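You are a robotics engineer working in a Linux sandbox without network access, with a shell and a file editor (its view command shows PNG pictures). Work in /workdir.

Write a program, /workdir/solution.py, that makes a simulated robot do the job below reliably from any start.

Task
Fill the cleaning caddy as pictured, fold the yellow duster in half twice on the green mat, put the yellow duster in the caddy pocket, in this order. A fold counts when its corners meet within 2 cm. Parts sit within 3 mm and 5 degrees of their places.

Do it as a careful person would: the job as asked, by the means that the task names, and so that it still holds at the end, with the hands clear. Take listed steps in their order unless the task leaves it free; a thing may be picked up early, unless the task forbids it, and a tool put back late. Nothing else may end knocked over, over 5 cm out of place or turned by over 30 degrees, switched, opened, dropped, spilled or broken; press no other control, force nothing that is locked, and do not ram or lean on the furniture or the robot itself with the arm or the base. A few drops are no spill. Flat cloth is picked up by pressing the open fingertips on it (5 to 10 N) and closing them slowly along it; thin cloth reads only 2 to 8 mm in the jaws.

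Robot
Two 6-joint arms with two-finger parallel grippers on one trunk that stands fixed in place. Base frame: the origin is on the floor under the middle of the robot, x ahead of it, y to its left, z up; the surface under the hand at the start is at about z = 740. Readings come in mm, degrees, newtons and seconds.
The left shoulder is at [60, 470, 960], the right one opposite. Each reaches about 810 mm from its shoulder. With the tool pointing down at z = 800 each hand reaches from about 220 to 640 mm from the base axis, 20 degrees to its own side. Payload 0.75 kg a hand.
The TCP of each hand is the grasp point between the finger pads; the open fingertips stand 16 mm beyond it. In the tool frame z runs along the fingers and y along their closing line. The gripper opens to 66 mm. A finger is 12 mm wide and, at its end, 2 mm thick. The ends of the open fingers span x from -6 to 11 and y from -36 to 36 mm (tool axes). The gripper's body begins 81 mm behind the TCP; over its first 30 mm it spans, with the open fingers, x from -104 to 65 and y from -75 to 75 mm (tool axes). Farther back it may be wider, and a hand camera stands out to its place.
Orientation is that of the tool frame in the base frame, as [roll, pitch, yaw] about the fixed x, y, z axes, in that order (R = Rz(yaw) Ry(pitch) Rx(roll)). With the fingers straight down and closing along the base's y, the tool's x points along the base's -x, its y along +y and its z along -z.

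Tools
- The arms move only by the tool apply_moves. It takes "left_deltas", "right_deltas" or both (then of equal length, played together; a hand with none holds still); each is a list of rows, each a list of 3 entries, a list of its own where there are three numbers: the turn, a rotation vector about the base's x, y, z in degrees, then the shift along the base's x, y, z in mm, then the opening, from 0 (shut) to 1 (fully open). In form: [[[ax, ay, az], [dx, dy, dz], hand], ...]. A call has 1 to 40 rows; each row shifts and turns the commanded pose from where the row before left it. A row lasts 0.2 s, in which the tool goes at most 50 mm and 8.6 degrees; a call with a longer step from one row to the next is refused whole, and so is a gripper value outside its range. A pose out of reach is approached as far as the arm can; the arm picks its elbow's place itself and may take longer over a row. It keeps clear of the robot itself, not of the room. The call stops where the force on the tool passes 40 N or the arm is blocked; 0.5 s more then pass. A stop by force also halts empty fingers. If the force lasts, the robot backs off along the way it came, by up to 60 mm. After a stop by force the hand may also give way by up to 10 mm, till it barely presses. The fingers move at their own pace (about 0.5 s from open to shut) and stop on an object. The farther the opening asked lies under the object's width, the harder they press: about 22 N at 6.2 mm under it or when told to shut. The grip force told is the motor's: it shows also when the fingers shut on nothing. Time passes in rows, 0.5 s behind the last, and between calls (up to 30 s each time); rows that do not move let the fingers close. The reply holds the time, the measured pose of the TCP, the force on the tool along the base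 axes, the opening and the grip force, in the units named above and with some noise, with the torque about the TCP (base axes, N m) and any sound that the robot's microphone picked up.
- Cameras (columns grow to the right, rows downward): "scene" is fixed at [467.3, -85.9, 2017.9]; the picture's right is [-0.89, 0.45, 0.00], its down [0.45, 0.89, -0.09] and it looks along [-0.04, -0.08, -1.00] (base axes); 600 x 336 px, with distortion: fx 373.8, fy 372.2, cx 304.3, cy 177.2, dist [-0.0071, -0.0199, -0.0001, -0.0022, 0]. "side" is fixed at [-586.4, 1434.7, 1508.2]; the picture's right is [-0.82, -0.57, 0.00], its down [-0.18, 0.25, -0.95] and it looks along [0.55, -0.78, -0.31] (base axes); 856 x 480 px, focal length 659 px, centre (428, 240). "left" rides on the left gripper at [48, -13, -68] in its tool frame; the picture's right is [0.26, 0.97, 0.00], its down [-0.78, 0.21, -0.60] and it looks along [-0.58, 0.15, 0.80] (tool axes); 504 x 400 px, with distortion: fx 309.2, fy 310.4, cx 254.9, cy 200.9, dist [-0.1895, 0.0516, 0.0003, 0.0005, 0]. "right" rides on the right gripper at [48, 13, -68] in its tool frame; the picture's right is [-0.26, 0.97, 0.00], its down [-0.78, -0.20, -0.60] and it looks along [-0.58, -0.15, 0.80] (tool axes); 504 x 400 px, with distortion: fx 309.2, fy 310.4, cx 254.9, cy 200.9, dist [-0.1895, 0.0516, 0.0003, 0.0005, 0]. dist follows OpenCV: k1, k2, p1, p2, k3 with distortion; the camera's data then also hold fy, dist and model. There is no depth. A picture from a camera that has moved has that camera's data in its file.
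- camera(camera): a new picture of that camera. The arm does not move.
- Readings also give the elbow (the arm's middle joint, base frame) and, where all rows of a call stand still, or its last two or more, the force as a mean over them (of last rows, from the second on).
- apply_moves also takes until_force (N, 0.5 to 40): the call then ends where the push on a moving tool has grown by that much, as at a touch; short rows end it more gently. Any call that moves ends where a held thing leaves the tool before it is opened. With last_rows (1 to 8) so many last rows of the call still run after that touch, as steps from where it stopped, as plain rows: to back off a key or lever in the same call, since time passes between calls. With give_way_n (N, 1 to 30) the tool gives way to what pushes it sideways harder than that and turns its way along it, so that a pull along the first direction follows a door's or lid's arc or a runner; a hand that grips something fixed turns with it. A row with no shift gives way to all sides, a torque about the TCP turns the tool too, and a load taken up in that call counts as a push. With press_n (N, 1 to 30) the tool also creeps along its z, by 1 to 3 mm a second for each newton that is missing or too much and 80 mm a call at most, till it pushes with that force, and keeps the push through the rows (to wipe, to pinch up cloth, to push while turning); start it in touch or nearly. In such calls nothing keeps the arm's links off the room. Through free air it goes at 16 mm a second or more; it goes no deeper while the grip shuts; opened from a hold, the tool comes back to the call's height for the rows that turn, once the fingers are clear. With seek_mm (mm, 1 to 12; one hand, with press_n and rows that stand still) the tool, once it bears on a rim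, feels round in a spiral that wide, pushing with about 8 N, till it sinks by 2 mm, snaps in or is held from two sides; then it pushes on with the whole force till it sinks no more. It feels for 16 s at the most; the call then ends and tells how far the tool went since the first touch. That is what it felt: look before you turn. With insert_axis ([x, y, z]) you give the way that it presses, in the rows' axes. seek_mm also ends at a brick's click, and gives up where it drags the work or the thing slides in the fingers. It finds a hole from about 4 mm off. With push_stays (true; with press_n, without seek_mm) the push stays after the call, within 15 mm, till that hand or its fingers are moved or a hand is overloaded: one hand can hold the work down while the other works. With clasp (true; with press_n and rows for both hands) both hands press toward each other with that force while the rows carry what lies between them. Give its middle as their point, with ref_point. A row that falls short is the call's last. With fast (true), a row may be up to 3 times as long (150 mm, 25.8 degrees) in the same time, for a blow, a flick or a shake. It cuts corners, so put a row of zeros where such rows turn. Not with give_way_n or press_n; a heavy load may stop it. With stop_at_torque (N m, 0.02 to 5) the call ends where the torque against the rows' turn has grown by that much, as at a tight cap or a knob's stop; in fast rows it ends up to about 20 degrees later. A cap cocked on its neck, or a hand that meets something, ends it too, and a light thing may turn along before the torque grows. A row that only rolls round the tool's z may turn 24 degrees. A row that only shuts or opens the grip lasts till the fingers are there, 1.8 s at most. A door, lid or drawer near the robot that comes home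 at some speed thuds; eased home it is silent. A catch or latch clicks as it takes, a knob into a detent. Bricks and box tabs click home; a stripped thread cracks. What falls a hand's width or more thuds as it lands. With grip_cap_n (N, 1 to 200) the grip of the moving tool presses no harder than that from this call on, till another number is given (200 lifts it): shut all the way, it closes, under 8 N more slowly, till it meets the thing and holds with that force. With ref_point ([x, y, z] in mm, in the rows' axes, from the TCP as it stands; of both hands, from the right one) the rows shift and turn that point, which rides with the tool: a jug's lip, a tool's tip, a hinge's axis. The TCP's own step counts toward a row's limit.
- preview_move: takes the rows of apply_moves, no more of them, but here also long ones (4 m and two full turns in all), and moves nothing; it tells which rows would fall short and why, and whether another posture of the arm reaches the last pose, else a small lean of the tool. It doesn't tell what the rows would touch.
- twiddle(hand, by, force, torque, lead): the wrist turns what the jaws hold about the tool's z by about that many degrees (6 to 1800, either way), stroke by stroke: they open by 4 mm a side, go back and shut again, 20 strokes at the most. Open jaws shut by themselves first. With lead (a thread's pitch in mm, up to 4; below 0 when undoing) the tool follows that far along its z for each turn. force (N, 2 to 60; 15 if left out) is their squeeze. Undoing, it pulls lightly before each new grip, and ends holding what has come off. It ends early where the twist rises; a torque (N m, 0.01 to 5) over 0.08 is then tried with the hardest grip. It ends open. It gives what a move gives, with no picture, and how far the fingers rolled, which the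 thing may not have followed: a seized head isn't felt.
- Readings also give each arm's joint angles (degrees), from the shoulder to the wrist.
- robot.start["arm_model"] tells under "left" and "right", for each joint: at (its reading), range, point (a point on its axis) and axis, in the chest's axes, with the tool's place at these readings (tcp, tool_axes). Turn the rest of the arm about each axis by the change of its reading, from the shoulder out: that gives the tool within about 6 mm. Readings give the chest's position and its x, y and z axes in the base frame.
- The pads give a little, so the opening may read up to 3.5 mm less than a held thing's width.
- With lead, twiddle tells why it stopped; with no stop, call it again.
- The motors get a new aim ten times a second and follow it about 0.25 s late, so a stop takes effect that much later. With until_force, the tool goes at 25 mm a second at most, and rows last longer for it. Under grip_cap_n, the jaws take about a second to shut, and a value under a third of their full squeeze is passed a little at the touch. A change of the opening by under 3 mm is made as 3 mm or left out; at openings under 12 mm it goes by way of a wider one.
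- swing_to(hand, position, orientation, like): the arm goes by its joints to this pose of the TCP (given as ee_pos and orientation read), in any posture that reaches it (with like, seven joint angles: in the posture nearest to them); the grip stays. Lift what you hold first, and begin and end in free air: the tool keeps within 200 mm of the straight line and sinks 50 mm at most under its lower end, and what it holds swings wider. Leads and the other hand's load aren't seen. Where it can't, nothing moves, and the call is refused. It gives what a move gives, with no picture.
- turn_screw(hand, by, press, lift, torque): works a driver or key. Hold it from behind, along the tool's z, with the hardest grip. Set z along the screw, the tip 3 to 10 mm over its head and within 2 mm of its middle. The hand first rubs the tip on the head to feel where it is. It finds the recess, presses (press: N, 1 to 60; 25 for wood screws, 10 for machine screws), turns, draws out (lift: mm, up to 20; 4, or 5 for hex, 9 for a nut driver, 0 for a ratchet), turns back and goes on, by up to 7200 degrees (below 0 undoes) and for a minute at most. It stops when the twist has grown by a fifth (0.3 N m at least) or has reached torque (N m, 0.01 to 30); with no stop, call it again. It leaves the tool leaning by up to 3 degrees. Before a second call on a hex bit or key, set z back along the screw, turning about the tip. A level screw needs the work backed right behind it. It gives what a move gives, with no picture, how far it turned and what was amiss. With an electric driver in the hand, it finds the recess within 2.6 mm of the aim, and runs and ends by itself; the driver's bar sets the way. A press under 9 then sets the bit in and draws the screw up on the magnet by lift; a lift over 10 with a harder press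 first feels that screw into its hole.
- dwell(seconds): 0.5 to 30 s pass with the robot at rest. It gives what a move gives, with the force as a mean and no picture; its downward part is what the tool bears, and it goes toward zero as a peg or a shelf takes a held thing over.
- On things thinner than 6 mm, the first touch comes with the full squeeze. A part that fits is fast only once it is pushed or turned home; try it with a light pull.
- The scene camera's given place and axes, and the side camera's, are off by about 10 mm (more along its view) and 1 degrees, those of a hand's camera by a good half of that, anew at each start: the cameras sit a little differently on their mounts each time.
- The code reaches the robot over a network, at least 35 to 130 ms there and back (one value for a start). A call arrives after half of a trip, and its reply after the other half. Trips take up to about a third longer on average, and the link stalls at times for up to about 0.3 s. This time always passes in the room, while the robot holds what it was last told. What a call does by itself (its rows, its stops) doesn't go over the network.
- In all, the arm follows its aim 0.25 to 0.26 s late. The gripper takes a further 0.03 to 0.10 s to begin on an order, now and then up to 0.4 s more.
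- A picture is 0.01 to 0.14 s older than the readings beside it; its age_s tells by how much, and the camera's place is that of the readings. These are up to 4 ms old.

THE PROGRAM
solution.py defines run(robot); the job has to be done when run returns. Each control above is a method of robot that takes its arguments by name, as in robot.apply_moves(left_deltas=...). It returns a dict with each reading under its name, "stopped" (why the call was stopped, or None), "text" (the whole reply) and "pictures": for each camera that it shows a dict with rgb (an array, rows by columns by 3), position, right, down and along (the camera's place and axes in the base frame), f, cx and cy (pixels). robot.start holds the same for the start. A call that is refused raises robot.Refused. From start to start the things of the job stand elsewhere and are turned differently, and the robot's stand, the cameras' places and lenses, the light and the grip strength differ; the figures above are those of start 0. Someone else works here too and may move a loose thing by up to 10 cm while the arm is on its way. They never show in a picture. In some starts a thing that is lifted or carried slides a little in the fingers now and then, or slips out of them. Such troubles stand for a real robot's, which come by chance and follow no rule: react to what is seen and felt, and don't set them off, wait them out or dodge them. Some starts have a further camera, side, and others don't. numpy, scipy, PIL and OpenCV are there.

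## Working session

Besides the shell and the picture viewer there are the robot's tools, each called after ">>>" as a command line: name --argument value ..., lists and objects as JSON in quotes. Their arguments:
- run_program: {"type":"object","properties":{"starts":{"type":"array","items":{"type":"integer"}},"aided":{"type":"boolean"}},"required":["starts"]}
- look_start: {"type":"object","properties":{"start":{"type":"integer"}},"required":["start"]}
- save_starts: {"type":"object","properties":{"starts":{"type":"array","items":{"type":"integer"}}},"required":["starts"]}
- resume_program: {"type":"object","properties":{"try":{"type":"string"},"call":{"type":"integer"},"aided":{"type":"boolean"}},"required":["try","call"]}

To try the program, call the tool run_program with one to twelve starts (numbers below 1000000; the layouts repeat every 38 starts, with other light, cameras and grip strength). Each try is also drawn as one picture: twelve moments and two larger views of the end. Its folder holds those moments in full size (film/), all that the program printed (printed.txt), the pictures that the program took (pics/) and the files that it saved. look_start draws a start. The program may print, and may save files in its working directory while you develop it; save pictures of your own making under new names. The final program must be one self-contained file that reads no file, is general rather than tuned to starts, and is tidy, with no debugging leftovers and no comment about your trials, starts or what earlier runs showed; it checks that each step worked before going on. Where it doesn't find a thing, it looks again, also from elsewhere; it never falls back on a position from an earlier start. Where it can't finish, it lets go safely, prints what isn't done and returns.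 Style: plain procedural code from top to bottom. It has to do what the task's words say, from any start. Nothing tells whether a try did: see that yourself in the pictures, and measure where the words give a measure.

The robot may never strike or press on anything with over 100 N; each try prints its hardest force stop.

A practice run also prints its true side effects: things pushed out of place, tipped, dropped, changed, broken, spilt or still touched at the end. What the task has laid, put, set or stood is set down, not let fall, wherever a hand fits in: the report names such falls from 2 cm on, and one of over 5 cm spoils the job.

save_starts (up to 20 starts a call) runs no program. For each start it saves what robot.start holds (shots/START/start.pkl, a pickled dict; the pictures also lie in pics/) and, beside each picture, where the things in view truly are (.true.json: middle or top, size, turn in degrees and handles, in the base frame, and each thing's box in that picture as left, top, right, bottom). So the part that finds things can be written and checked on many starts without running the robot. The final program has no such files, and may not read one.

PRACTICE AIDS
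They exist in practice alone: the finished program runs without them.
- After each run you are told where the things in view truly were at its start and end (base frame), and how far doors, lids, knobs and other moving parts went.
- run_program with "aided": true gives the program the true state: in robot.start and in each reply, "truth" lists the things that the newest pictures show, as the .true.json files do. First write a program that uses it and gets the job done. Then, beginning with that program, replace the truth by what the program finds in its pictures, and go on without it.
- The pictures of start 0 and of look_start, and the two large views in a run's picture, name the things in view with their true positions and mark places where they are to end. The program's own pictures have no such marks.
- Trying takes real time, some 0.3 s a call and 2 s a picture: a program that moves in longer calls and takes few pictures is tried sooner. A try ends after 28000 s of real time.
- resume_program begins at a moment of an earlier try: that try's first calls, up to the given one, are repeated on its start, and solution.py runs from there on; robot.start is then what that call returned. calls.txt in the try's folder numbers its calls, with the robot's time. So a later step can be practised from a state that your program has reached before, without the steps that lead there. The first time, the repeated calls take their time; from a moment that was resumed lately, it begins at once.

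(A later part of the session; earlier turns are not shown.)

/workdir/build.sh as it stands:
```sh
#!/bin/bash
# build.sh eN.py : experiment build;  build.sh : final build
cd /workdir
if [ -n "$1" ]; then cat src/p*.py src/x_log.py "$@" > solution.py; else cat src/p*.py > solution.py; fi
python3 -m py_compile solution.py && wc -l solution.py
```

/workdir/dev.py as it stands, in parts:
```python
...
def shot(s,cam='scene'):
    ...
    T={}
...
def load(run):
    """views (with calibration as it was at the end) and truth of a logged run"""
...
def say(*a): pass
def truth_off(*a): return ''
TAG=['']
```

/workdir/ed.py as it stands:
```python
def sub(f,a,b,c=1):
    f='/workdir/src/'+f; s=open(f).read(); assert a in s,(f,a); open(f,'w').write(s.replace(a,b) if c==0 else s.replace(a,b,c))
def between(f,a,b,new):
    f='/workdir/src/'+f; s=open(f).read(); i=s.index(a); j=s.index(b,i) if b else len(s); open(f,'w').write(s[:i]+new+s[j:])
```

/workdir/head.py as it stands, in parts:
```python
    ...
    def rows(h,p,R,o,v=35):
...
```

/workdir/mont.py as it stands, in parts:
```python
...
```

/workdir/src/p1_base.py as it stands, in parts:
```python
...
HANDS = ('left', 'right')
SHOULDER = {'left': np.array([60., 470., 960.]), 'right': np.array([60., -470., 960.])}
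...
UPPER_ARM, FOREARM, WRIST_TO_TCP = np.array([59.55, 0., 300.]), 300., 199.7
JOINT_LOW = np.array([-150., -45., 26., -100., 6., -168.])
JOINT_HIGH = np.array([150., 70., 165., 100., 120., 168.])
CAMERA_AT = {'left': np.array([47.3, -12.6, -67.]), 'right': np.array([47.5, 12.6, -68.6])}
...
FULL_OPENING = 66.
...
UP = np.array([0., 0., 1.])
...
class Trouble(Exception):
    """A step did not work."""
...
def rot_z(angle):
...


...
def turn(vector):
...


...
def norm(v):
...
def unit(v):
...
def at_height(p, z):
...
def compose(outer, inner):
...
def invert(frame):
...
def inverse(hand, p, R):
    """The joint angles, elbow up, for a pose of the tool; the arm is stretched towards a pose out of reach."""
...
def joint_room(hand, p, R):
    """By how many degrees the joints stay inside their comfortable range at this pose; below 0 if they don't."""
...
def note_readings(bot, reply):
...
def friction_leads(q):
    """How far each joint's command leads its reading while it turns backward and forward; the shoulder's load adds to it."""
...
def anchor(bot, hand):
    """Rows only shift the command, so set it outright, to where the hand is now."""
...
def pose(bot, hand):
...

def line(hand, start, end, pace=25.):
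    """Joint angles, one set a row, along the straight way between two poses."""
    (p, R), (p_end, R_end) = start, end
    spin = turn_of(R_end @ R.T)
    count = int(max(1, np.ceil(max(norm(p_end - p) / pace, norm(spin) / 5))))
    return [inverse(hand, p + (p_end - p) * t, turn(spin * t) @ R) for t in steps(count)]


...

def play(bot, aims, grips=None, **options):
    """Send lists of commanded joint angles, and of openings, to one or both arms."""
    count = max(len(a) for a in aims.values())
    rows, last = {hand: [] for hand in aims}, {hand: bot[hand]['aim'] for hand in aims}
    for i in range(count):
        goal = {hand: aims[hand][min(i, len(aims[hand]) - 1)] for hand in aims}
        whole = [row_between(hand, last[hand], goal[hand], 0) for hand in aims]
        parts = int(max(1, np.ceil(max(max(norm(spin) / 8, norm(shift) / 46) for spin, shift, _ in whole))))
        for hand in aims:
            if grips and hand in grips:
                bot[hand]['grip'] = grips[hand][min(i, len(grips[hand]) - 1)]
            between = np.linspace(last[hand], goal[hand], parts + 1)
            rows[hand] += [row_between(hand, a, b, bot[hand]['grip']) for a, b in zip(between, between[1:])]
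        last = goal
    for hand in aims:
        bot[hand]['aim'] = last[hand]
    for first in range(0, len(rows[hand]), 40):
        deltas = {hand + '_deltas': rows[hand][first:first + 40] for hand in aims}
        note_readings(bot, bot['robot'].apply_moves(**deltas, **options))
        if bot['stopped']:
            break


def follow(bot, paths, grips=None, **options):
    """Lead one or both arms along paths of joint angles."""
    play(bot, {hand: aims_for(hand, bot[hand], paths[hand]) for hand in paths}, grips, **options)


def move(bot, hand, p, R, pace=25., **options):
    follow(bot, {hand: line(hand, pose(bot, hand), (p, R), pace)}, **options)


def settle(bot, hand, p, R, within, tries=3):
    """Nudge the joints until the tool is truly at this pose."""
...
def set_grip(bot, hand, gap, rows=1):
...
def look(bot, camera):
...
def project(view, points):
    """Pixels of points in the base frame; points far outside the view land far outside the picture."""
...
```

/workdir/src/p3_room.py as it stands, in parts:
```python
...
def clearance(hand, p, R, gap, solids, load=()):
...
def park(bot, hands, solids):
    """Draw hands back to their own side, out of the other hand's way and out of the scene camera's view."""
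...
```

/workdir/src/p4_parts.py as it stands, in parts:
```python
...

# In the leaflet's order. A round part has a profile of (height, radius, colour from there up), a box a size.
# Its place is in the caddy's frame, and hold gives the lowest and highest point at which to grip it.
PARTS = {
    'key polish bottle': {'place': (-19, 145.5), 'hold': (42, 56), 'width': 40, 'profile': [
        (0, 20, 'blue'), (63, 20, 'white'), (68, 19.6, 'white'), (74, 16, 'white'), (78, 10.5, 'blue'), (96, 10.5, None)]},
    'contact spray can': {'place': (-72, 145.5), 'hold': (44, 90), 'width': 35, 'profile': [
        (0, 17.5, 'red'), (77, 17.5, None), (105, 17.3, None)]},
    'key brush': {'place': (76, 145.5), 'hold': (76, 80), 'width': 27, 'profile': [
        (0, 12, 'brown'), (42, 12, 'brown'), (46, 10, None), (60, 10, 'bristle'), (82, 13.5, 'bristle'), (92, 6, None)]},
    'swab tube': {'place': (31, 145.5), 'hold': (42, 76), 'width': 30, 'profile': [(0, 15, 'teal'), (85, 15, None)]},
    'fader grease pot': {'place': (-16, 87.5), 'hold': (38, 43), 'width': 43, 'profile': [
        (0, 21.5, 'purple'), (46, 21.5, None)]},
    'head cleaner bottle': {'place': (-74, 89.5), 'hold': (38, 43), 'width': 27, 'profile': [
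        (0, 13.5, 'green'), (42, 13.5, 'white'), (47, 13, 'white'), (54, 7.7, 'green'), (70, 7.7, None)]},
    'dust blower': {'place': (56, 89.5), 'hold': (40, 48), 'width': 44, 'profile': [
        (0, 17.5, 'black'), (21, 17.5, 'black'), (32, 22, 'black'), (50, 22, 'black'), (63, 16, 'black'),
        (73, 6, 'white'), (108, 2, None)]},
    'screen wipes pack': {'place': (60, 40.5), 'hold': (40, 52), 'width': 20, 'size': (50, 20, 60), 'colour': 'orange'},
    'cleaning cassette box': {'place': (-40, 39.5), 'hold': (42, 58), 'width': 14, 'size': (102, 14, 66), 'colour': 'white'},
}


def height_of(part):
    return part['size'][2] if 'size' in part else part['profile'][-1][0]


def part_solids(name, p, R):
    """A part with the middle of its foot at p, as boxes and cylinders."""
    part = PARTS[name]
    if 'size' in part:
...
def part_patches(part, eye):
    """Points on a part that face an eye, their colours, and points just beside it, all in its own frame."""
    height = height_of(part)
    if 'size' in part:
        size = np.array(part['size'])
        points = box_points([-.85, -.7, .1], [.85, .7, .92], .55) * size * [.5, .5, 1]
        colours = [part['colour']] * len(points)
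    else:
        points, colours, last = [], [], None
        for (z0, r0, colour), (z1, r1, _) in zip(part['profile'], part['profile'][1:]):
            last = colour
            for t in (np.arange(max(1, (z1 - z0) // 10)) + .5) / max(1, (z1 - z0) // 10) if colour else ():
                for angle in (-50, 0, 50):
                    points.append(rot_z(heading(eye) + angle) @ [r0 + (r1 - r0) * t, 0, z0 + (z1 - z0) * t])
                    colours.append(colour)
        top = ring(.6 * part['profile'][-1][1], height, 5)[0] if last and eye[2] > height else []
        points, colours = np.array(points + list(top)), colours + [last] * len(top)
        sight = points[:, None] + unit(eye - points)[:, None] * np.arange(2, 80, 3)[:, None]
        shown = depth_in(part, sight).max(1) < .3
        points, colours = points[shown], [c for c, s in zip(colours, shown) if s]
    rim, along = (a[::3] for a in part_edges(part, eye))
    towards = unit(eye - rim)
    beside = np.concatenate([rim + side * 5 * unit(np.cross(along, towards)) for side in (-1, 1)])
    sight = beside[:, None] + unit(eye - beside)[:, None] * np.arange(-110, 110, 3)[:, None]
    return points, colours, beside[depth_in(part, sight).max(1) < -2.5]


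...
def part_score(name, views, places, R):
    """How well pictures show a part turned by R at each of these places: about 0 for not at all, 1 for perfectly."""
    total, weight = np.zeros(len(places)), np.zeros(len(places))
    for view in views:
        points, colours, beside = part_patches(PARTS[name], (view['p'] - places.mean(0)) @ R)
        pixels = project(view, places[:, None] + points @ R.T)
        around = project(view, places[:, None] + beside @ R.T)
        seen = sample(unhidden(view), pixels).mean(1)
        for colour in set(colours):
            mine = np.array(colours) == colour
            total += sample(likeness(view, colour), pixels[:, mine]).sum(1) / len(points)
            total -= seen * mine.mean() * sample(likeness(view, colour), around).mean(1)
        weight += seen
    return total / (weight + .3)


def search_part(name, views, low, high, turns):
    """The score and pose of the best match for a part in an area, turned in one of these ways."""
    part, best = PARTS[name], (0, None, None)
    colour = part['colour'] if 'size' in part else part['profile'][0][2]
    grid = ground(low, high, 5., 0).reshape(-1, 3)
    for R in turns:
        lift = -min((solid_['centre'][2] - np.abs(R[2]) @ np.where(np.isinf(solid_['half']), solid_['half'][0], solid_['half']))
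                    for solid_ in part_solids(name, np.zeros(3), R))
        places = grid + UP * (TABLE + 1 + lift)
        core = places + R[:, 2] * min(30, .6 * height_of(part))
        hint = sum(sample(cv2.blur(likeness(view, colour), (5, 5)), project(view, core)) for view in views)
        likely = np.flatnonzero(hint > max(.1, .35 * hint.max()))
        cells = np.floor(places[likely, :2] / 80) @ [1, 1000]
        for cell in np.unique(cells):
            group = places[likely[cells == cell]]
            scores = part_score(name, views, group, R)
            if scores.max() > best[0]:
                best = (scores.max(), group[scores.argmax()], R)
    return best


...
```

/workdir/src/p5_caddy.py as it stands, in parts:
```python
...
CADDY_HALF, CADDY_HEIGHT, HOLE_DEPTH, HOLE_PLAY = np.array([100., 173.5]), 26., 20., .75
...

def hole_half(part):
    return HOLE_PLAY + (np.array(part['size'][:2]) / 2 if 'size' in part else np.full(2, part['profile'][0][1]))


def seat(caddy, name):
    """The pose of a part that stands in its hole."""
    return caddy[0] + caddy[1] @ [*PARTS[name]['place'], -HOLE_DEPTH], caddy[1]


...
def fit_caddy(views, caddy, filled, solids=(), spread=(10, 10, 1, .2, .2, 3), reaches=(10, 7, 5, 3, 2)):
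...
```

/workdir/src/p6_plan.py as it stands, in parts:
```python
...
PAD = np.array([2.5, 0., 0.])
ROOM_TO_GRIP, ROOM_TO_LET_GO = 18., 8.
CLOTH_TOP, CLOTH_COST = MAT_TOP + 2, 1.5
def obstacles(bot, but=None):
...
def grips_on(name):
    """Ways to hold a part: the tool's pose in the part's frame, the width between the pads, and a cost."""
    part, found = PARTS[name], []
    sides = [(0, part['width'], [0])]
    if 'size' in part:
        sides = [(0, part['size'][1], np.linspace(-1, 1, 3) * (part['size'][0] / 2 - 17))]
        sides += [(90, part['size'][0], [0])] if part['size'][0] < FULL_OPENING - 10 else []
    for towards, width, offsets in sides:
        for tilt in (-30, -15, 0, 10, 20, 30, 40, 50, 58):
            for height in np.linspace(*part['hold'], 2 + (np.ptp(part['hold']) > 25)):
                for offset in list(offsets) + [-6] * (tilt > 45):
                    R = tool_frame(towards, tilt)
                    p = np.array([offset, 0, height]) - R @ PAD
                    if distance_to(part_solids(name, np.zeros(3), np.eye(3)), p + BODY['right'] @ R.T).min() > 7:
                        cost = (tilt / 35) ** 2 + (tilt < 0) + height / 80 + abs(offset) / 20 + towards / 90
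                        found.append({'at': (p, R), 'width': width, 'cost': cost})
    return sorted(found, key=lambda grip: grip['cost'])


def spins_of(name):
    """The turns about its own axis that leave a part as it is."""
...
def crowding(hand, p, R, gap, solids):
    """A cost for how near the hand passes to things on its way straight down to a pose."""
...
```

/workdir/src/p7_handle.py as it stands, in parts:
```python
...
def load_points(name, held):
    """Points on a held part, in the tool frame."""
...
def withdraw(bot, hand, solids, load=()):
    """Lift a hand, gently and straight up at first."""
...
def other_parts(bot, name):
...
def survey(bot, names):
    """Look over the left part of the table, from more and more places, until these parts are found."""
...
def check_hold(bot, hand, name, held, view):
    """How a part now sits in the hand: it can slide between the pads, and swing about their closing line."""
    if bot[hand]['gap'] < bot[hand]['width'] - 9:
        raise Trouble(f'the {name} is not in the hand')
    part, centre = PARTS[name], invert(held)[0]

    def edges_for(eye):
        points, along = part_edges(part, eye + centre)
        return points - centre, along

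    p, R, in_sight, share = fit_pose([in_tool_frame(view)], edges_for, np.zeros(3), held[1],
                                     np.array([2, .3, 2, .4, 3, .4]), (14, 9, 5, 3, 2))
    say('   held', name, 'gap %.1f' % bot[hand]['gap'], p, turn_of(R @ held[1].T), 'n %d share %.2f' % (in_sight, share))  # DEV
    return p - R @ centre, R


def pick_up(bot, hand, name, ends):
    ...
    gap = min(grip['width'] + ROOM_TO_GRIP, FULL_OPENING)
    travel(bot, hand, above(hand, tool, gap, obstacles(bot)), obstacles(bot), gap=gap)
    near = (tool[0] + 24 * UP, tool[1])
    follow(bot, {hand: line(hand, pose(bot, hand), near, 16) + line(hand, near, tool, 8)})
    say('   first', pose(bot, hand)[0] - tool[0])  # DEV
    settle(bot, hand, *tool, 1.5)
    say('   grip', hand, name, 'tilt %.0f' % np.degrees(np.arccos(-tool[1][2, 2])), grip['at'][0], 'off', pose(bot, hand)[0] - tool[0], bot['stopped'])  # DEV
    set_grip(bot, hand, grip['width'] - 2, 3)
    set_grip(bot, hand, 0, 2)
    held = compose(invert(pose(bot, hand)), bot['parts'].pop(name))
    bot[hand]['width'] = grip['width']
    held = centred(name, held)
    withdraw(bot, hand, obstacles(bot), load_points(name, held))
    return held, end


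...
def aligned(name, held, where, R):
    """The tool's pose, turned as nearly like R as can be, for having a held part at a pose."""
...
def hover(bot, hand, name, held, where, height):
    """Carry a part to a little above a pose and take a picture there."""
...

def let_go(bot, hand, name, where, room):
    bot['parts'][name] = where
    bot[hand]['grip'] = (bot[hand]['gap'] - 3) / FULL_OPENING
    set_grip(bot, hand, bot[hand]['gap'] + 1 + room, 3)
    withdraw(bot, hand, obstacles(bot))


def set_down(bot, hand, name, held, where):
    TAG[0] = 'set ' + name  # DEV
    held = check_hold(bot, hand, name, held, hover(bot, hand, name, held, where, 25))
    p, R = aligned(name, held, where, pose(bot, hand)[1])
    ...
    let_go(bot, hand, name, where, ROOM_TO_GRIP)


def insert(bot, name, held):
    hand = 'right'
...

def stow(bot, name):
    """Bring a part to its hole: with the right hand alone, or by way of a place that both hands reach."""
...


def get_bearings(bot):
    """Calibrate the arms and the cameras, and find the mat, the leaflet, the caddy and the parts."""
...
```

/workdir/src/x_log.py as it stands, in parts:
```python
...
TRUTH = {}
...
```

```bash
cd /workdir
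cat > /tmp/ed1.py <<'E'
import sys; sys.path.insert(0,'/workdir')
from ed import *
between('p4_parts.py',"# In the leaflet's order.","def height_of",'''# In the leaflet's order. A round part has a profile of (height, radius, colour from there up), a box a size.
# Its place is in the caddy's frame, and hold gives the lowest and highest point at which to grip it.
PARTS = {
    'key polish bottle': {'place': (-19, 145.5), 'foot': (20, 20), 'hold': (42, 56), 'width': 40, 'profile': [
        (0, 19, 'white'), (3.7, 20.1, 'blue'), (65.5, 20.3, 'white'), (71.6, 20, 'white'), (74.4, 16.5, 'white'),
        (79.7, 10.9, 'blue'), (95.7, 10.9, None)]},
    'contact spray can': {'place': (-72, 145.5), 'foot': (17.5, 17.5), 'hold': (44, 90), 'width': 35, 'profile': [
        (0, 17.7, 'red'), (79.3, 17.9, None), (104.8, 17.4, None)]},
    'key brush': {'place': (76, 145.5), 'foot': (12, 12), 'hold': (76, 80), 'width': 27, 'profile': [
        (0, 11.9, 'brown'), (42, 11.9, 'brown'), (45.6, 10.1, None), (59.4, 9.7, 'bristle'), (86.2, 13.6, 'bristle'),
        (91.9, 8, None)]},
    'swab tube': {'place': (31, 145.5), 'foot': (15, 15), 'hold': (42, 76), 'width': 30, 'profile': [
        (0, 15.3, 'teal'), (84.7, 15, None)]},
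    'fader grease pot': {'place': (-16, 87.5), 'foot': (21.5, 21.5), 'hold': (38, 43), 'width': 43, 'profile': [
        (0, 21.8, 'purple'), (45.3, 21.6, None)]},
    'head cleaner bottle': {'place': (-74, 89.5), 'foot': (13.5, 13.5), 'hold': (38, 43), 'width': 27, 'profile': [
        (0, 12.1, 'white'), (5, 13.6, 'green'), (40.1, 13.7, 'white'), (45.8, 13.5, 'white'), (50.3, 11.5, 'white'),
        (54.5, 7.9, 'green'), (69.9, 7.8, None)]},
    'dust blower': {'place': (56, 89.5), 'foot': (17.5, 17.5), 'hold': (42, 48), 'width': 44, 'soft': True, 'profile': [
        (0, 17.1, 'black'), (20.3, 17.5, 'black'), (31.5, 21.2, 'black'), (45, 22, 'black'), (55.6, 21.2, 'black'),
        (63.4, 14.7, 'black'), (73.4, 6.1, 'white'), (107.9, 2.1, None)]},
    'screen wipes pack': {'place': (60, 40.5), 'foot': (25, 10), 'hold': (40, 52), 'width': 20, 'size': (50, 20, 60),
                          'colour': 'orange'},
    'cleaning cassette box': {'place': (-40, 39.5), 'foot': (51, 7), 'hold': (42, 58), 'width': 14, 'size': (102, 14, 66),
                              'colour': 'white'},
}


''')
sub('p4_parts.py',"part['profile'][0][2]\n    grid","part['profile'][1 if part['profile'][0][2] == 'white' else 0][2]\n    grid")
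sub('p4_parts.py',"        pixels = project(view, places[:, None] + points @ R.T)\n","        if not len(points) or not len(beside):\n            continue\n        pixels = project(view, places[:, None] + points @ R.T)\n")
sub('p4_parts.py',"points, colours = np.array(points + list(top)), colours","points, colours = np.reshape(points + list(top), (-1, 3)), colours")
between('p5_caddy.py',"def hole_half","def seat",'''def hole_half(part):
    return HOLE_PLAY + np.array(part['foot'])


''')
between('p1_base.py',"    for first in range(0, len(rows[hand]), 40):","def follow",'''    for first in range(0, len(rows[hand]), 40):
        deltas = {hand + '_deltas': rows[hand][first:first + 40] for hand in aims}
        note_readings(bot, bot['robot'].apply_moves(**deltas))
        if bot['stopped']:
            break
    reason = bot['stopped'] or any(astray(bot[hand]) for hand in aims) and 'an arm fell short of its goal'
    if reason:
        for hand in aims:
            anchor(bot, hand)
        raise Trouble(reason)


''')
sub('p1_base.py',"def play(bot, aims, grips=None, **options):",'''def astray(arm):
    """Whether an arm's joints are farther from their command than friction and a touch explain."""
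    lead, leads = arm['aim'] - arm['read'], friction_leads(arm['read'])
    return np.max(np.maximum(lead - leads[1], leads[0] - lead) / [1, 1, 1, 2, 2, 2]) > 3


def play(bot, aims, grips=None):''')
sub('p1_base.py',"grips=None, **options):","grips=None):")
sub('p1_base.py',", grips, **options)",", grips)")
sub('p1_base.py',"pace=25., **options):","pace=25.):")
sub('p1_base.py',"pace)}, **options)","pace)})")
sub('p7_handle.py',"    set_grip(bot, hand, 0, 2)\n","    set_grip(bot, hand, grip['width'] - SOFT_SQUEEZE if 'soft' in PARTS[name] else 0, 2)\n")
sub('p6_plan.py',"ROOM_TO_GRIP, ROOM_TO_LET_GO = 18., 8.","ROOM_TO_GRIP, ROOM_TO_LET_GO, SOFT_SQUEEZE = 18., 8., 8.")
sub('p7_handle.py',"    if bot[hand]['gap'] < bot[hand]['width'] - 9:","    if bot[hand]['gap'] < max(bot[hand]['width'] - 10, bot[hand]['grip'] * FULL_OPENING + .8):")
between('p7_handle.py',"def let_go","def set_down",'''def let_go(bot, hand, name, where, room):
    bot['parts'][name] = where
    bot[hand]['grip'] = (bot[hand]['gap'] - 3) / FULL_OPENING
    set_grip(bot, hand, max(bot[hand]['gap'] + 1, bot[hand]['width'] * ('soft' in PARTS[name])) + room, 3)
    withdraw(bot, hand, obstacles(bot))


''')
between('p7_handle.py',"def insert(","def stow",'''def note_caddy(bot, caddy):
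    bot['caddy'] = caddy
    bot['parts'].update({name: seat(caddy, name) for name in bot['filled']})


def check_caddy(bot, view, blockers):
    """Update the caddy's pose from a hand's picture; tells whether the picture shows it about where it was."""
    best = (0, None)
    for reaches in ((6, 4, 3, 2), (16, 11, 7, 4, 3, 2)):
        p, R, in_sight, share = fit_caddy([view], bot['caddy'], bot['filled'], blockers, (4, 4, .7, .1, .1, 1), reaches)
        best = max(best, (share * (in_sight > 20), (p, R)), key=lambda fit: fit[0])
        say('   caddy', p - bot['caddy'][0], 'n %d share %.2f' % (in_sight, share))  # DEV
        if best[0] > .8:
            break
    if best[0] > .55:
        note_caddy(bot, best[1])
    return best[0] > .55


def way_in(bot, name, held, rim):
    """Poses of the tool that ease a part into its hole from an upright pose at the rim.

    It comes down leaning, with the low edge of its foot well inside the hole, slides on till that edge
    meets the wall, and straightens up.
    """
    part, solids, best = PARTS[name], other_parts(bot, name), (-np.inf, None)
    slope = np.degrees(np.arcsin(np.minimum(DROP[0] / np.array(part['foot']), .21)))
    for angle in range(45, 360, 90) if 'size' in part else range(0, 360, 30):
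        side = rot_z(angle)[:2, 0] * (np.sqrt(2) if 'size' in part else 1)
        lean, way = rim[1][:, :2] @ (side * slope), rim[1][:, :2] @ side
        poses = [compose((rim[0] + way * ahead + UP * up, turn(np.cross(UP, lean) * share) @ rim[1]), invert(held))
                 for share, ahead, up in ENTRY[0]]
        free = min(clearance('right', *tool, bot['right']['gap'], solids, load_points(name, held)) for tool in poses[:3])
        merit = min(free, 10) + min(joint_room('right', *poses[0]), 6) + abs(unit(way) @ poses[-1][1][:, 0])
        best = max(best, (merit, poses), key=lambda option: option[0])
    return best[1]


DROP, ENTRY = [2.3], [((1, -2, 7), (1, -2, 0), (1, 1, -4), (0, 0, -9))]


def enter(bot, name, held, miss):
    """Try to get a part's foot into its hole; tells whether it went in."""
    upright = compose(aligned(name, held, seat(bot['caddy'], name), pose(bot, 'right')[1]), held)
    over, *below = way_in(bot, name, held, (upright[0] + HOLE_DEPTH * UP + miss, upright[1]))
    move(bot, 'right', *over, 4)
    settle(bot, 'right', *over, .8, 2)
    log = [pose(bot, 'right')[0] - over[0]]  # DEV
    for tool, allowed in zip(below, (3.5, 3.5, 3.5)):
        move(bot, 'right', *tool, 1.5)
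        log.append(np.r_[pose(bot, 'right')[0] - tool[0], bot['right']['force'][2]])  # DEV
        if pose(bot, 'right')[0][2] - tool[0][2] > allowed:
            say('   STUCK miss', miss[:2], *log)  # DEV
            return False
    say('   IN    miss', miss[:2], *log)  # DEV
    return True


def insert(bot, name, held):
    hand = 'right'
    TAG[0] = 'insert ' + name  # DEV
    view = hover(bot, hand, name, held, seat(bot['caddy'], name), HOLE_DEPTH + 12)
    for attempt in range(TRIALS + 6):
        held = check_hold(bot, hand, name, held, view)
        if not check_caddy(bot, view, other_parts(bot, name) + part_solids(name, *compose(pose(bot, hand), held))):
            say('   BAD CADDY')  # DEV
        miss = trial(attempt)
        if enter(bot, name, held, miss) and attempt >= TRIALS:
            break
        p, R = aligned(name, held, seat(bot['caddy'], name), pose(bot, hand)[1])
        here = pose(bot, hand)
        clear = (at_height(here[0], p[2] + HOLE_DEPTH + 8), here[1])
        follow(bot, {hand: line(hand, here, clear, 4) + line(hand, clear, (p + (HOLE_DEPTH + 12) * UP, R), 3)})
        view = look(bot, hand)
    else:
        raise Trouble(f'the {name} does not go into its hole')
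    here = pose(bot, hand)
    p, R = aligned(name, held, seat(bot['caddy'], name), here[1])
    move(bot, hand, at_height((p + here[0]) / 2, p[2] - 1.5), R, 3)
    say('   down', pose(bot, hand)[0] - p, bot[hand]['force'], bot['stopped'])  # DEV
    let_go(bot, hand, name, seat(bot['caddy'], name), ROOM_TO_LET_GO)
    bot['filled'].append(name)
    look(bot, hand)  # DEV
    say('   END', TRUTH[name]['foot_top_z'], truth_off(bot, name, seat(bot['caddy'], name)[0]), TRUTH['cleaning caddy']['centre'])  # DEV


''')
E
python /tmp/ed1.py
cat > e2.py <<'E'
TRIALS = 6
def trial(k):
    straight = k < TRIALS and k % 3 == 2
    ENTRY[0] = ((0, 0, 4), (0, 0, 0), (0, 0, -4), (0, 0, -9)) if straight else ((1, -2, 7), (1, -2, 0), (1, 1, -4), (0, 0, -9))
    say('   trial', 'straight' if straight else 'tilted')
    return (0, 2, 0, 0, 2, 0)[k] * rot_z(np.random.uniform(0, 360))[:, 0] if k < TRIALS else np.zeros(3)

def experiment(bot):
    get_bearings(bot)
    for name in PARTS:
        say('==', name)
        for attempt in range(3):
            try:
                if name not in bot['parts']:
                    park(bot, ['right'], obstacles(bot))
                    survey(bot, [name])
                if name not in bot['parts']:
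                    print('LOST', name); return
                stow(bot, name)
                break
            except Trouble as t:
                say('TROUBLE', t); print('TROUBLE', t)
                if name not in bot['parts'] and min(bot[h]['gap'] - bot[h].get('width', 0) for h in HANDS) < 0:
                    look(bot, 'left'); look(bot, 'right'); return
    park(bot, HANDS, obstacles(bot))
E
cat > t_31.py <<'E'
from dev import *
bot=pickle.load(open('runs/011_start31/bot.pkl','rb')); n='contact spray can'; w=bot['parts'][n]; print(w[0], norm((w[0]-SHOULDER['left'])[:2]))
for g in grips_on(n):
    if g['at'][1][2,2]>-.8:
        poses=[compose(compose(w,s),g['at']) for s in spins_of(n)]
        r=[min(joint_room('left',*p),joint_room('left',p[0]+30*UP,p[1])+2) for p in poses]; i=np.argmax(r)
        print('%.0f'%np.degrees(np.arccos(-g['at'][1][2,2])),g['at'][0],'room %.1f'%r[i],inverse('left',*poses[i]),'crowd',crowding('left',*poses[i],53,obstacles(bot,n)))
E
python t_31.py | head -20
```

```text
[792.28 217.68 740.4 ] 774.5309894408631
40 [ 1.92  0.   45.61] room -14.8 [ 22.63  80.74  11.23 -18.59  51.08  29.61] crowd 0.2880536323692977
40 [ 1.92  0.   68.61] room -14.8 [ 22.63  78.73  11.23 -18.1   52.99  28.8 ] crowd 0.13020893770114628
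40 [ 1.92  0.   91.61] room -14.8 [ 22.63  76.71  11.23 -17.65  54.91  28.04] crowd 0.03272495178885709
50 [ 1.61  0.   45.92] room -14.8 [ 23.5   83.04  11.23 -27.85  40.94  37.32] crowd 2.809225634543079
50 [ 1.61  0.   68.92] room -14.8 [ 23.5   80.96  11.23 -26.79  42.79  35.89] crowd 0.705837795521142
50 [-4.39  0.   45.92] room -14.8 [ 23.72  83.08  11.23 -28.08  41.    37.65] crowd 1.8689774287020664
50 [ 1.61  0.   91.92] room -14.8 [ 23.5   78.87  11.23 -25.83  44.66  34.56] crowd 0.6794607716233344
50 [-4.39  0.   68.92] room -14.8 [ 23.72  80.98  11.23 -27.01  42.87  36.2 ] crowd 1.624170322733685
58 [ 1.32  0.   46.12] room -14.8 [ 29.85  84.62  11.23 -57.04  61.11  78.94] crowd inf
50 [-4.39  0.   91.92] room -14.8 [ 23.72  78.88  11.23 -26.03  44.75  34.84] crowd 0.7369585774195703
58 [ 1.32  0.   69.12] room -14.8 [ 24.11  83.1   11.23 -37.05  35.18  44.96] crowd inf
58 [-4.68  0.   46.12] room -10.2 [ 20.18  80.18  21.8  -13.04  19.91  15.01] crowd 3.315865799615372
58 [ 1.32  0.   92.12] room -9.1 [20.13 78.21 16.9  -9.77 26.64 11.45] crowd 0.4100190850463119
58 [-4.68  0.   69.12] room -5.9 [ 20.18  75.88  26.08 -13.03  19.92  15.  ] crowd 0.5696147807953839
58 [-4.68  0.   92.12] room -2.6 [ 20.18  72.59  28.3  -12.4   20.97  14.33] crowd 0.4170622313442317
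```

```bash
cd /workdir; python - <<'E'
from dev import *
st=pickle.load(open('shots/31/start.pkl','rb')); am=st['arm_model']['left']
print([j['range'] for j in am['joints']] if 'joints' in am else am)
v,T=shot(31); print(T['contact spray can']['centre'],T['green mat']['top'])
bot=pickle.load(open('runs/011_start31/bot.pkl','rb')); print(bot['mat'],bot['left']['errors'])
R=[]
for s in range(38):
    v,T=shot(s)
    for n in PARTS:
        if n in T: R.append((round(norm((T[n]['centre']-SHOULDER['left'])[:2])),s,n.split()[-2]))
print(sorted(R)[::-1][:14])
E
```

```text
{'at': [-37.69, 1.75, 0.0, 88.64, 0.0, 91.28, -37.63], 'range': [[-175.0, 175.0], [-104.0, 70.0], [0.0, 0.0], [2.0, 178.0], [-175.0, 175.0], [-105.0, 126.0], [-175.0, 175.0]], 'point': [[60.0, 470.0, -48.0], [60.0, 470.0, 0.0], [60.0, 470.0, 0.0], [114.3, 512.0, 298.0], [272.6, 634.3, 296.7], [351.7, 695.4, 296.0], [349.3, 693.6, 191.3]], 'axis': [[0.0, 0.0, -1.0], [-0.6115, 0.7913, 0.0], [0.0, 0.0, 0.0], [-0.6115, 0.7913, 0.0], [-0.7913, -0.6114, 0.0068], [-0.6115, 0.7913, 0.0], [0.023, 0.0178, 0.9996]], 'slides': [False, False, False, False, False, False, False], 'tcp': [347.2, 691.9, 96.3], 'tool_axes': [[-0.9998, -0.0018, 0.0222], [-0.0022, 0.9998, -0.0178], [-0.0222, -0.0178, -0.9996]]}
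[779.0, 224.0, 792.0] [460.0, -35.0, 742.0]
[465.48 -38.51  -0.49] [ 1.01  0.28 -0.32 -1.84 -3.17  2.01  2.53 -3.12 -3.76  0.27  0.39 -0.   -1.22 -0.02  0.27  0.01 -0.13]
[(760, 31, 'spray'), (756, 2, 'spray'), (741, 21, 'wipes'), (729, 33, 'spray'), (719, 29, 'swab'), (711, 6, 'polish'), (707, 10, 'key'), (703, 33, 'grease'), (703, 16, 'cleaner'), (702, 33, 'wipes'), (700, 27, 'spray'), (696, 17, 'wipes'), (696, 1, 'swab'), (694, 23, 'key')]
```

```bash
cd /workdir; cat > /tmp/ed2.py <<'E'
import sys; sys.path.insert(0,'/workdir')
from ed import *
sub('p1_base.py',"[150., 70., 165.","[150., 71.5, 165.")
sub('p1_base.py',"[-150., -45., 26.","[-150., -45., 22.")
sub('p6_plan.py',"(-30, -15, 0, 10, 20, 30, 40, 50, 58)","(-30, -15, 0, 10, 20, 30, 40, 50, 58, 64)")
sub('p6_plan.py',"list(offsets) + [-6] * (tilt > 45)","list(offsets) + [min(offsets) - 5, min(offsets) - 10] * (tilt > 45)")
sub('p6_plan.py',"abs(offset) / 20","abs(offset) / 20 + max(0, min(offsets) - offset) / 4")
sub('p4_parts.py',"'hold': (44, 90)","'hold': (44, 97)")
E
python /tmp/ed2.py; python t_31.py | tail -8; ./build.sh e2.py
```

```text
64 [-3.9   0.   99.25] room 2.1 [ 20.26  69.38  37.06 -28.05  10.12  29.97] crowd 0.2855976356850408
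50 [-8.39  0.   98.92] room -10.8 [ 23.87  78.24  11.23 -25.88  45.39  34.64] crowd 0.8404502482487209
58 [-8.68  0.   46.12] room -5.6 [ 20.22  77.13  28.07 -15.52  16.8   17.63] crowd inf
58 [-8.68  0.   72.62] room -1.5 [ 20.22  72.95  31.39 -14.81  17.62  16.89] crowd 0.3461863270894697
64 [-8.9   0.   46.25] room -3.6 [ 20.31  75.06  36.01 -47.94   6.44  50.06] crowd inf
58 [-8.68  0.   99.12] room 1.9 [ 20.22  69.56  33.11 -13.58  19.24  15.59] crowd 0.2834255236323002
64 [-8.9   0.   72.75] room 0.5 [ 20.31  71.    39.07 -41.99   7.16  44.07] crowd 0.25982441881041163
64 [-8.9   0.   99.25] room 2.5 [ 15.52  68.96  37.93  55.45  15.85 -60.84] crowd 0.01973181851940531
1480 solution.py
```

>>> run_program --starts '[2,31,21,33]' --aided true

```text
start 2: the program ran to its end; ended at 758 s after 428 calls; force stops 0; side effects: care swabs is still touched; picture: runs/012_start2/film.png
truly, at the start (base frame, mm): cleaning caddy middle [476.0, -413.0, 753.0], turned 97.0 degrees; contact spray can middle [777.0, 230.0, 792.0], turned 134.0 degrees; key polish bottle middle [531.0, 404.0, 788.0], turned -45.0 degrees; swab tube middle [747.0, 389.0, 782.0], turned 0.0 degrees; key brush middle [536.0, 268.0, 786.0], turned 174.0 degrees; head cleaner bottle middle [593.0, 230.0, 775.0], turned -6.0 degrees; fader grease pot middle [611.0, 324.0, 763.0], turned 71.0 degrees; dust blower middle [357.0, 399.0, 794.0], turned 70.0 degrees; cleaning cassette box middle [460.0, 236.0, 773.0], turned -110.0 degrees; screen wipes pack middle [439.0, 324.0, 770.0], turned 158.0 degrees; yellow duster middle [511.0, -36.0, 743.0], its own corners [[354.0, 98.0, 743.0], [376.0, -182.0, 744.0], [659.0, -165.0, 743.0], [637.0, 115.0, 743.0]], 100%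 lying open; green mat top [510.0, -35.0, 742.0], turned -90.0 degrees; caddy pocket top [548.0, -403.0, 746.0], turned 97.0 degrees; yellow patch plug middle [393.0, 684.0, 745.0], turned -177.0 degrees; yellow patch plug middle [437.0, 684.0, 745.0], turned -176.0 degrees; yellow patch lead middle [415.0, 587.0, 742.0]
truly, at the end (base frame, mm): cleaning caddy middle [478.0, -412.0, 753.0], turned 97.0 degrees; contact spray can middle [344.0, -501.0, 798.0], turned -9.0 degrees; key polish bottle middle [338.0, -450.0, 794.0], turned -37.0 degrees; swab tube middle [329.0, -390.0, 821.0], turned -16.0 degrees; key brush middle [323.0, -351.0, 793.0], turned 109.0 degrees; head cleaner bottle middle [593.0, 230.0, 775.0], turned -6.0 degrees; fader grease pot middle [611.0, 324.0, 763.0], turned 71.0 degrees; dust blower middle [357.0, 399.0, 794.0], turned 70.0 degrees; cleaning cassette box middle [460.0, 236.0, 773.0], turned -110.0 degrees; screen wipes pack middle [439.0, 324.0, 770.0], turned 158.0 degrees; yellow duster middle [511.0, -36.0, 743.0], its own corners [[354.0, 98.0, 743.0], [376.0, -182.0, 744.0], [659.0, -165.0, 743.0], [637.0, 115.0, 743.0]], 100% lying open; green mat top [510.0, -35.0, 742.0], turned -90.0 degrees; caddy pocket top [551.0, -402.0, 746.0], turned 97.0 degrees; yellow patch plug middle [393.0, 684.0, 745.0], turned -177.0 degrees; yellow patch lead middle [415.0, 587.0, 742.0]; yellow patch plug middle [437.0, 684.0, 745.0], turned -176.0 degrees
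TROUBLE the swab tube does not go into its hole

start 31: the program ran to its end; ended at 729 s after 397 calls; force stops 0; side effects: care swabs is still touched; picture: runs/012_start31/film.png
truly, at the start (base frame, mm): cleaning caddy middle [511.0, -458.0, 753.0], turned 96.0 degrees; contact spray can middle [779.0, 224.0, 792.0], turned 89.0 degrees; key polish bottle middle [489.0, 215.0, 788.0], turned 144.0 degrees; swab tube middle [568.0, 187.0, 782.0], turned -85.0 degrees; key brush middle [575.0, 259.0, 786.0], turned -2.0 degrees; head cleaner bottle middle [391.0, 282.0, 775.0], turned 164.0 degrees; fader grease pot middle [303.0, 208.0, 763.0], turned 132.0 degrees; dust blower middle [703.0, 348.0, 794.0], turned -127.0 degrees; cleaning cassette box middle [464.0, 359.0, 773.0], turned -106.0 degrees; screen wipes pack middle [409.0, 194.0, 770.0], turned -88.0 degrees; yellow duster middle [444.0, -20.0, 743.0], its own corners [[287.0, 114.0, 743.0], [309.0, -166.0, 744.0], [592.0, -149.0, 743.0], [570.0, 131.0, 743.0]], 100% lying open; green mat top [460.0, -35.0, 742.0], turned -90.0 degrees; caddy pocket top [584.0, -451.0, 746.0], turned 96.0 degrees; yellow patch plug middle [343.0, 684.0, 745.0], turned -177.0 degrees; yellow patch plug middle [387.0, 684.0, 745.0], turned -176.0 degrees; yellow patch lead middle [365.0, 587.0, 742.0]
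truly, at the end (base frame, mm): cleaning caddy middle [514.0, -459.0, 753.0], turned 96.0 degrees; contact spray can middle [377.0, -547.0, 798.0], turned 6.0 degrees; key polish bottle middle [372.0, -494.0, 794.0], turned 42.0 degrees; swab tube middle [365.0, -437.0, 823.0], turned -74.0 degrees; key brush middle [361.0, -399.0, 792.0], turned -102.0 degrees; head cleaner bottle middle [391.0, 282.0, 775.0], turned 164.0 degrees; fader grease pot middle [303.0, 208.0, 763.0], turned 132.0 degrees; dust blower middle [703.0, 348.0, 794.0], turned -127.0 degrees; cleaning cassette box middle [464.0, 359.0, 773.0], turned -106.0 degrees; screen wipes pack middle [409.0, 194.0, 770.0], turned -88.0 degrees; yellow duster middle [444.0, -20.0, 743.0], its own corners [[287.0, 114.0, 743.0], [309.0, -166.0, 744.0], [592.0, -149.0, 743.0], [570.0, 131.0, 743.0]], 100% lying open; green mat top [460.0, -35.0, 742.0], turned -90.0 degrees; caddy pocket top [587.0, -451.0, 746.0], turned 96.0 degrees; yellow patch plug middle [343.0, 684.0, 745.0], turned -177.0 degrees; yellow patch lead middle [365.0, 587.0, 742.0]; yellow patch plug middle [387.0, 684.0, 745.0], turned -176.0 degrees
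TROUBLE the swab tube does not go into its hole

start 21: the program ran to its end; ended at 943 s after 536 calls; force stops 0; side effects: care blower is still touched; care blower does not stay where it was left; picture: runs/012_start21/film.png
truly, at the start (base frame, mm): cleaning caddy middle [486.0, -427.0, 753.0], turned -94.0 degrees; contact spray can middle [410.0, 150.0, 792.0], turned 178.0 degrees; key polish bottle middle [485.0, 193.0, 788.0], turned -97.0 degrees; swab tube middle [319.0, 159.0, 782.0], turned -90.0 degrees; key brush middle [543.0, 143.0, 786.0], turned -118.0 degrees; head cleaner bottle middle [592.0, 263.0, 775.0], turned 72.0 degrees; fader grease pot middle [524.0, 309.0, 763.0], turned -44.0 degrees; dust blower middle [610.0, 194.0, 794.0], turned 91.0 degrees; cleaning cassette box middle [434.0, 292.0, 773.0], turned -50.0 degrees; screen wipes pack middle [748.0, 195.0, 770.0], turned -109.0 degrees; yellow duster middle [475.0, -102.0, 743.0], its own corners [[311.0, 23.0, 743.0], [348.0, -256.0, 744.0], [630.0, -223.0, 743.0], [593.0, 56.0, 743.0]], 100% lying open; green mat top [460.0, -85.0, 742.0], turned -90.0 degrees; caddy pocket top [413.0, -422.0, 746.0], turned -94.0 degrees; yellow patch plug middle [343.0, 634.0, 745.0], turned -177.0 degrees; yellow patch plug middle [387.0, 634.0, 745.0], turned -176.0 degrees; orange patch plug middle [433.0, 559.0, 745.0], turned -177.0 degrees
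truly, at the end (base frame, mm): cleaning caddy middle [490.0, -427.0, 753.0], turned -94.0 degrees; contact spray can middle [641.0, -365.0, 798.0], turned 114.0 degrees; key polish bottle middle [637.0, -418.0, 794.0], turned 170.0 degrees; swab tube middle [634.0, -469.0, 788.0], turned -78.0 degrees; key brush middle [631.0, -513.0, 792.0], turned 150.0 degrees; head cleaner bottle middle [584.0, -360.0, 781.0], turned -19.0 degrees; fader grease pot middle [579.0, -416.0, 769.0], turned -136.0 degrees; dust blower middle [303.0, -39.0, 821.0], turned 61.0 degrees; cleaning cassette box middle [434.0, 292.0, 773.0], turned -50.0 degrees; screen wipes pack middle [748.0, 195.0, 770.0], turned -109.0 degrees; yellow duster middle [475.0, -102.0, 743.0], its own corners [[311.0, 23.0, 743.0], [348.0, -256.0, 744.0], [630.0, -223.0, 743.0], [593.0, 56.0, 743.0]], 100% lying open; green mat top [460.0, -85.0, 742.0], turned -90.0 degrees; caddy pocket top [417.0, -422.0, 746.0], turned -94.0 degrees; caddy leaflet middle [740.0, -69.0, 873.0], turned -89.0 degrees
TROUBLE the dust blower is not in the hand

start 33: the program ran to its end; ended at 706 s after 389 calls; force stops 0; side effects: care spray on the floor; picture: runs/012_start33/film.png
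truly, at the start (base frame, mm): cleaning caddy middle [515.0, -527.0, 753.0], turned 80.0 degrees; contact spray can middle [741.0, 209.0, 792.0], turned -140.0 degrees; key polish bottle middle [474.0, 91.0, 788.0], turned -123.0 degrees; swab tube middle [673.0, 172.0, 782.0], turned 92.0 degrees; key brush middle [567.0, 203.0, 786.0], turned 17.0 degrees; head cleaner bottle middle [380.0, 232.0, 775.0], turned 105.0 degrees; fader grease pot middle [749.0, 330.0, 763.0], turned 89.0 degrees; dust blower middle [374.0, 106.0, 794.0], turned -36.0 degrees; cleaning cassette box middle [488.0, 186.0, 773.0], turned -57.0 degrees; screen wipes pack middle [655.0, 98.0, 770.0], turned -92.0 degrees; yellow duster middle [515.0, -152.0, 743.0], its own corners [[358.0, -18.0, 743.0], [380.0, -298.0, 744.0], [663.0, -281.0, 743.0], [641.0, -1.0, 743.0]], 100% lying open; green mat top [510.0, -135.0, 742.0], turned -90.0 degrees; caddy pocket top [588.0, -539.0, 746.0], turned 80.0 degrees; yellow patch plug middle [393.0, 584.0, 745.0], turned -177.0 degrees; yellow patch plug middle [437.0, 584.0, 745.0], turned -176.0 degrees; modular synth middle [540.0, 755.0, 772.0], turned -90.0 degrees
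truly, at the end (base frame, mm): cleaning caddy middle [516.0, -527.0, 753.0], turned 80.0 degrees; contact spray can middle [-152.0, -522.0, 18.0], turned -110.0 degrees; key polish bottle middle [425.0, -522.0, 785.0], turned 40.0 degrees; swab tube middle [373.0, -482.0, 781.0], turned 148.0 degrees; key brush middle [385.0, -427.0, 792.0], turned -74.0 degrees; head cleaner bottle middle [380.0, 232.0, 775.0], turned 105.0 degrees; fader grease pot middle [718.0, 283.0, 762.0], turned 123.0 degrees; dust blower middle [374.0, 106.0, 794.0], turned -36.0 degrees; cleaning cassette box middle [488.0, 186.0, 773.0], turned -57.0 degrees; screen wipes pack middle [655.0, 98.0, 770.0], turned -92.0 degrees; yellow duster middle [515.0, -152.0, 743.0], its own corners [[358.0, -18.0, 743.0], [380.0, -298.0, 744.0], [663.0, -281.0, 743.0], [641.0, -1.0, 743.0]], 100% lying open; green mat top [510.0, -135.0, 742.0], turned -90.0 degrees; caddy pocket top [588.0, -539.0, 746.0], turned 80.0 degrees; purple patch lead middle [595.0, 412.0, 742.0]; orange patch lead middle [505.0, 412.0, 742.0]; purple patch plug middle [617.0, 509.0, 745.0], turned -176.0 degrees
TROUBLE stopped in row 7 (left hand): the held thing left the tool; the commanded pose is now the measured one
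```

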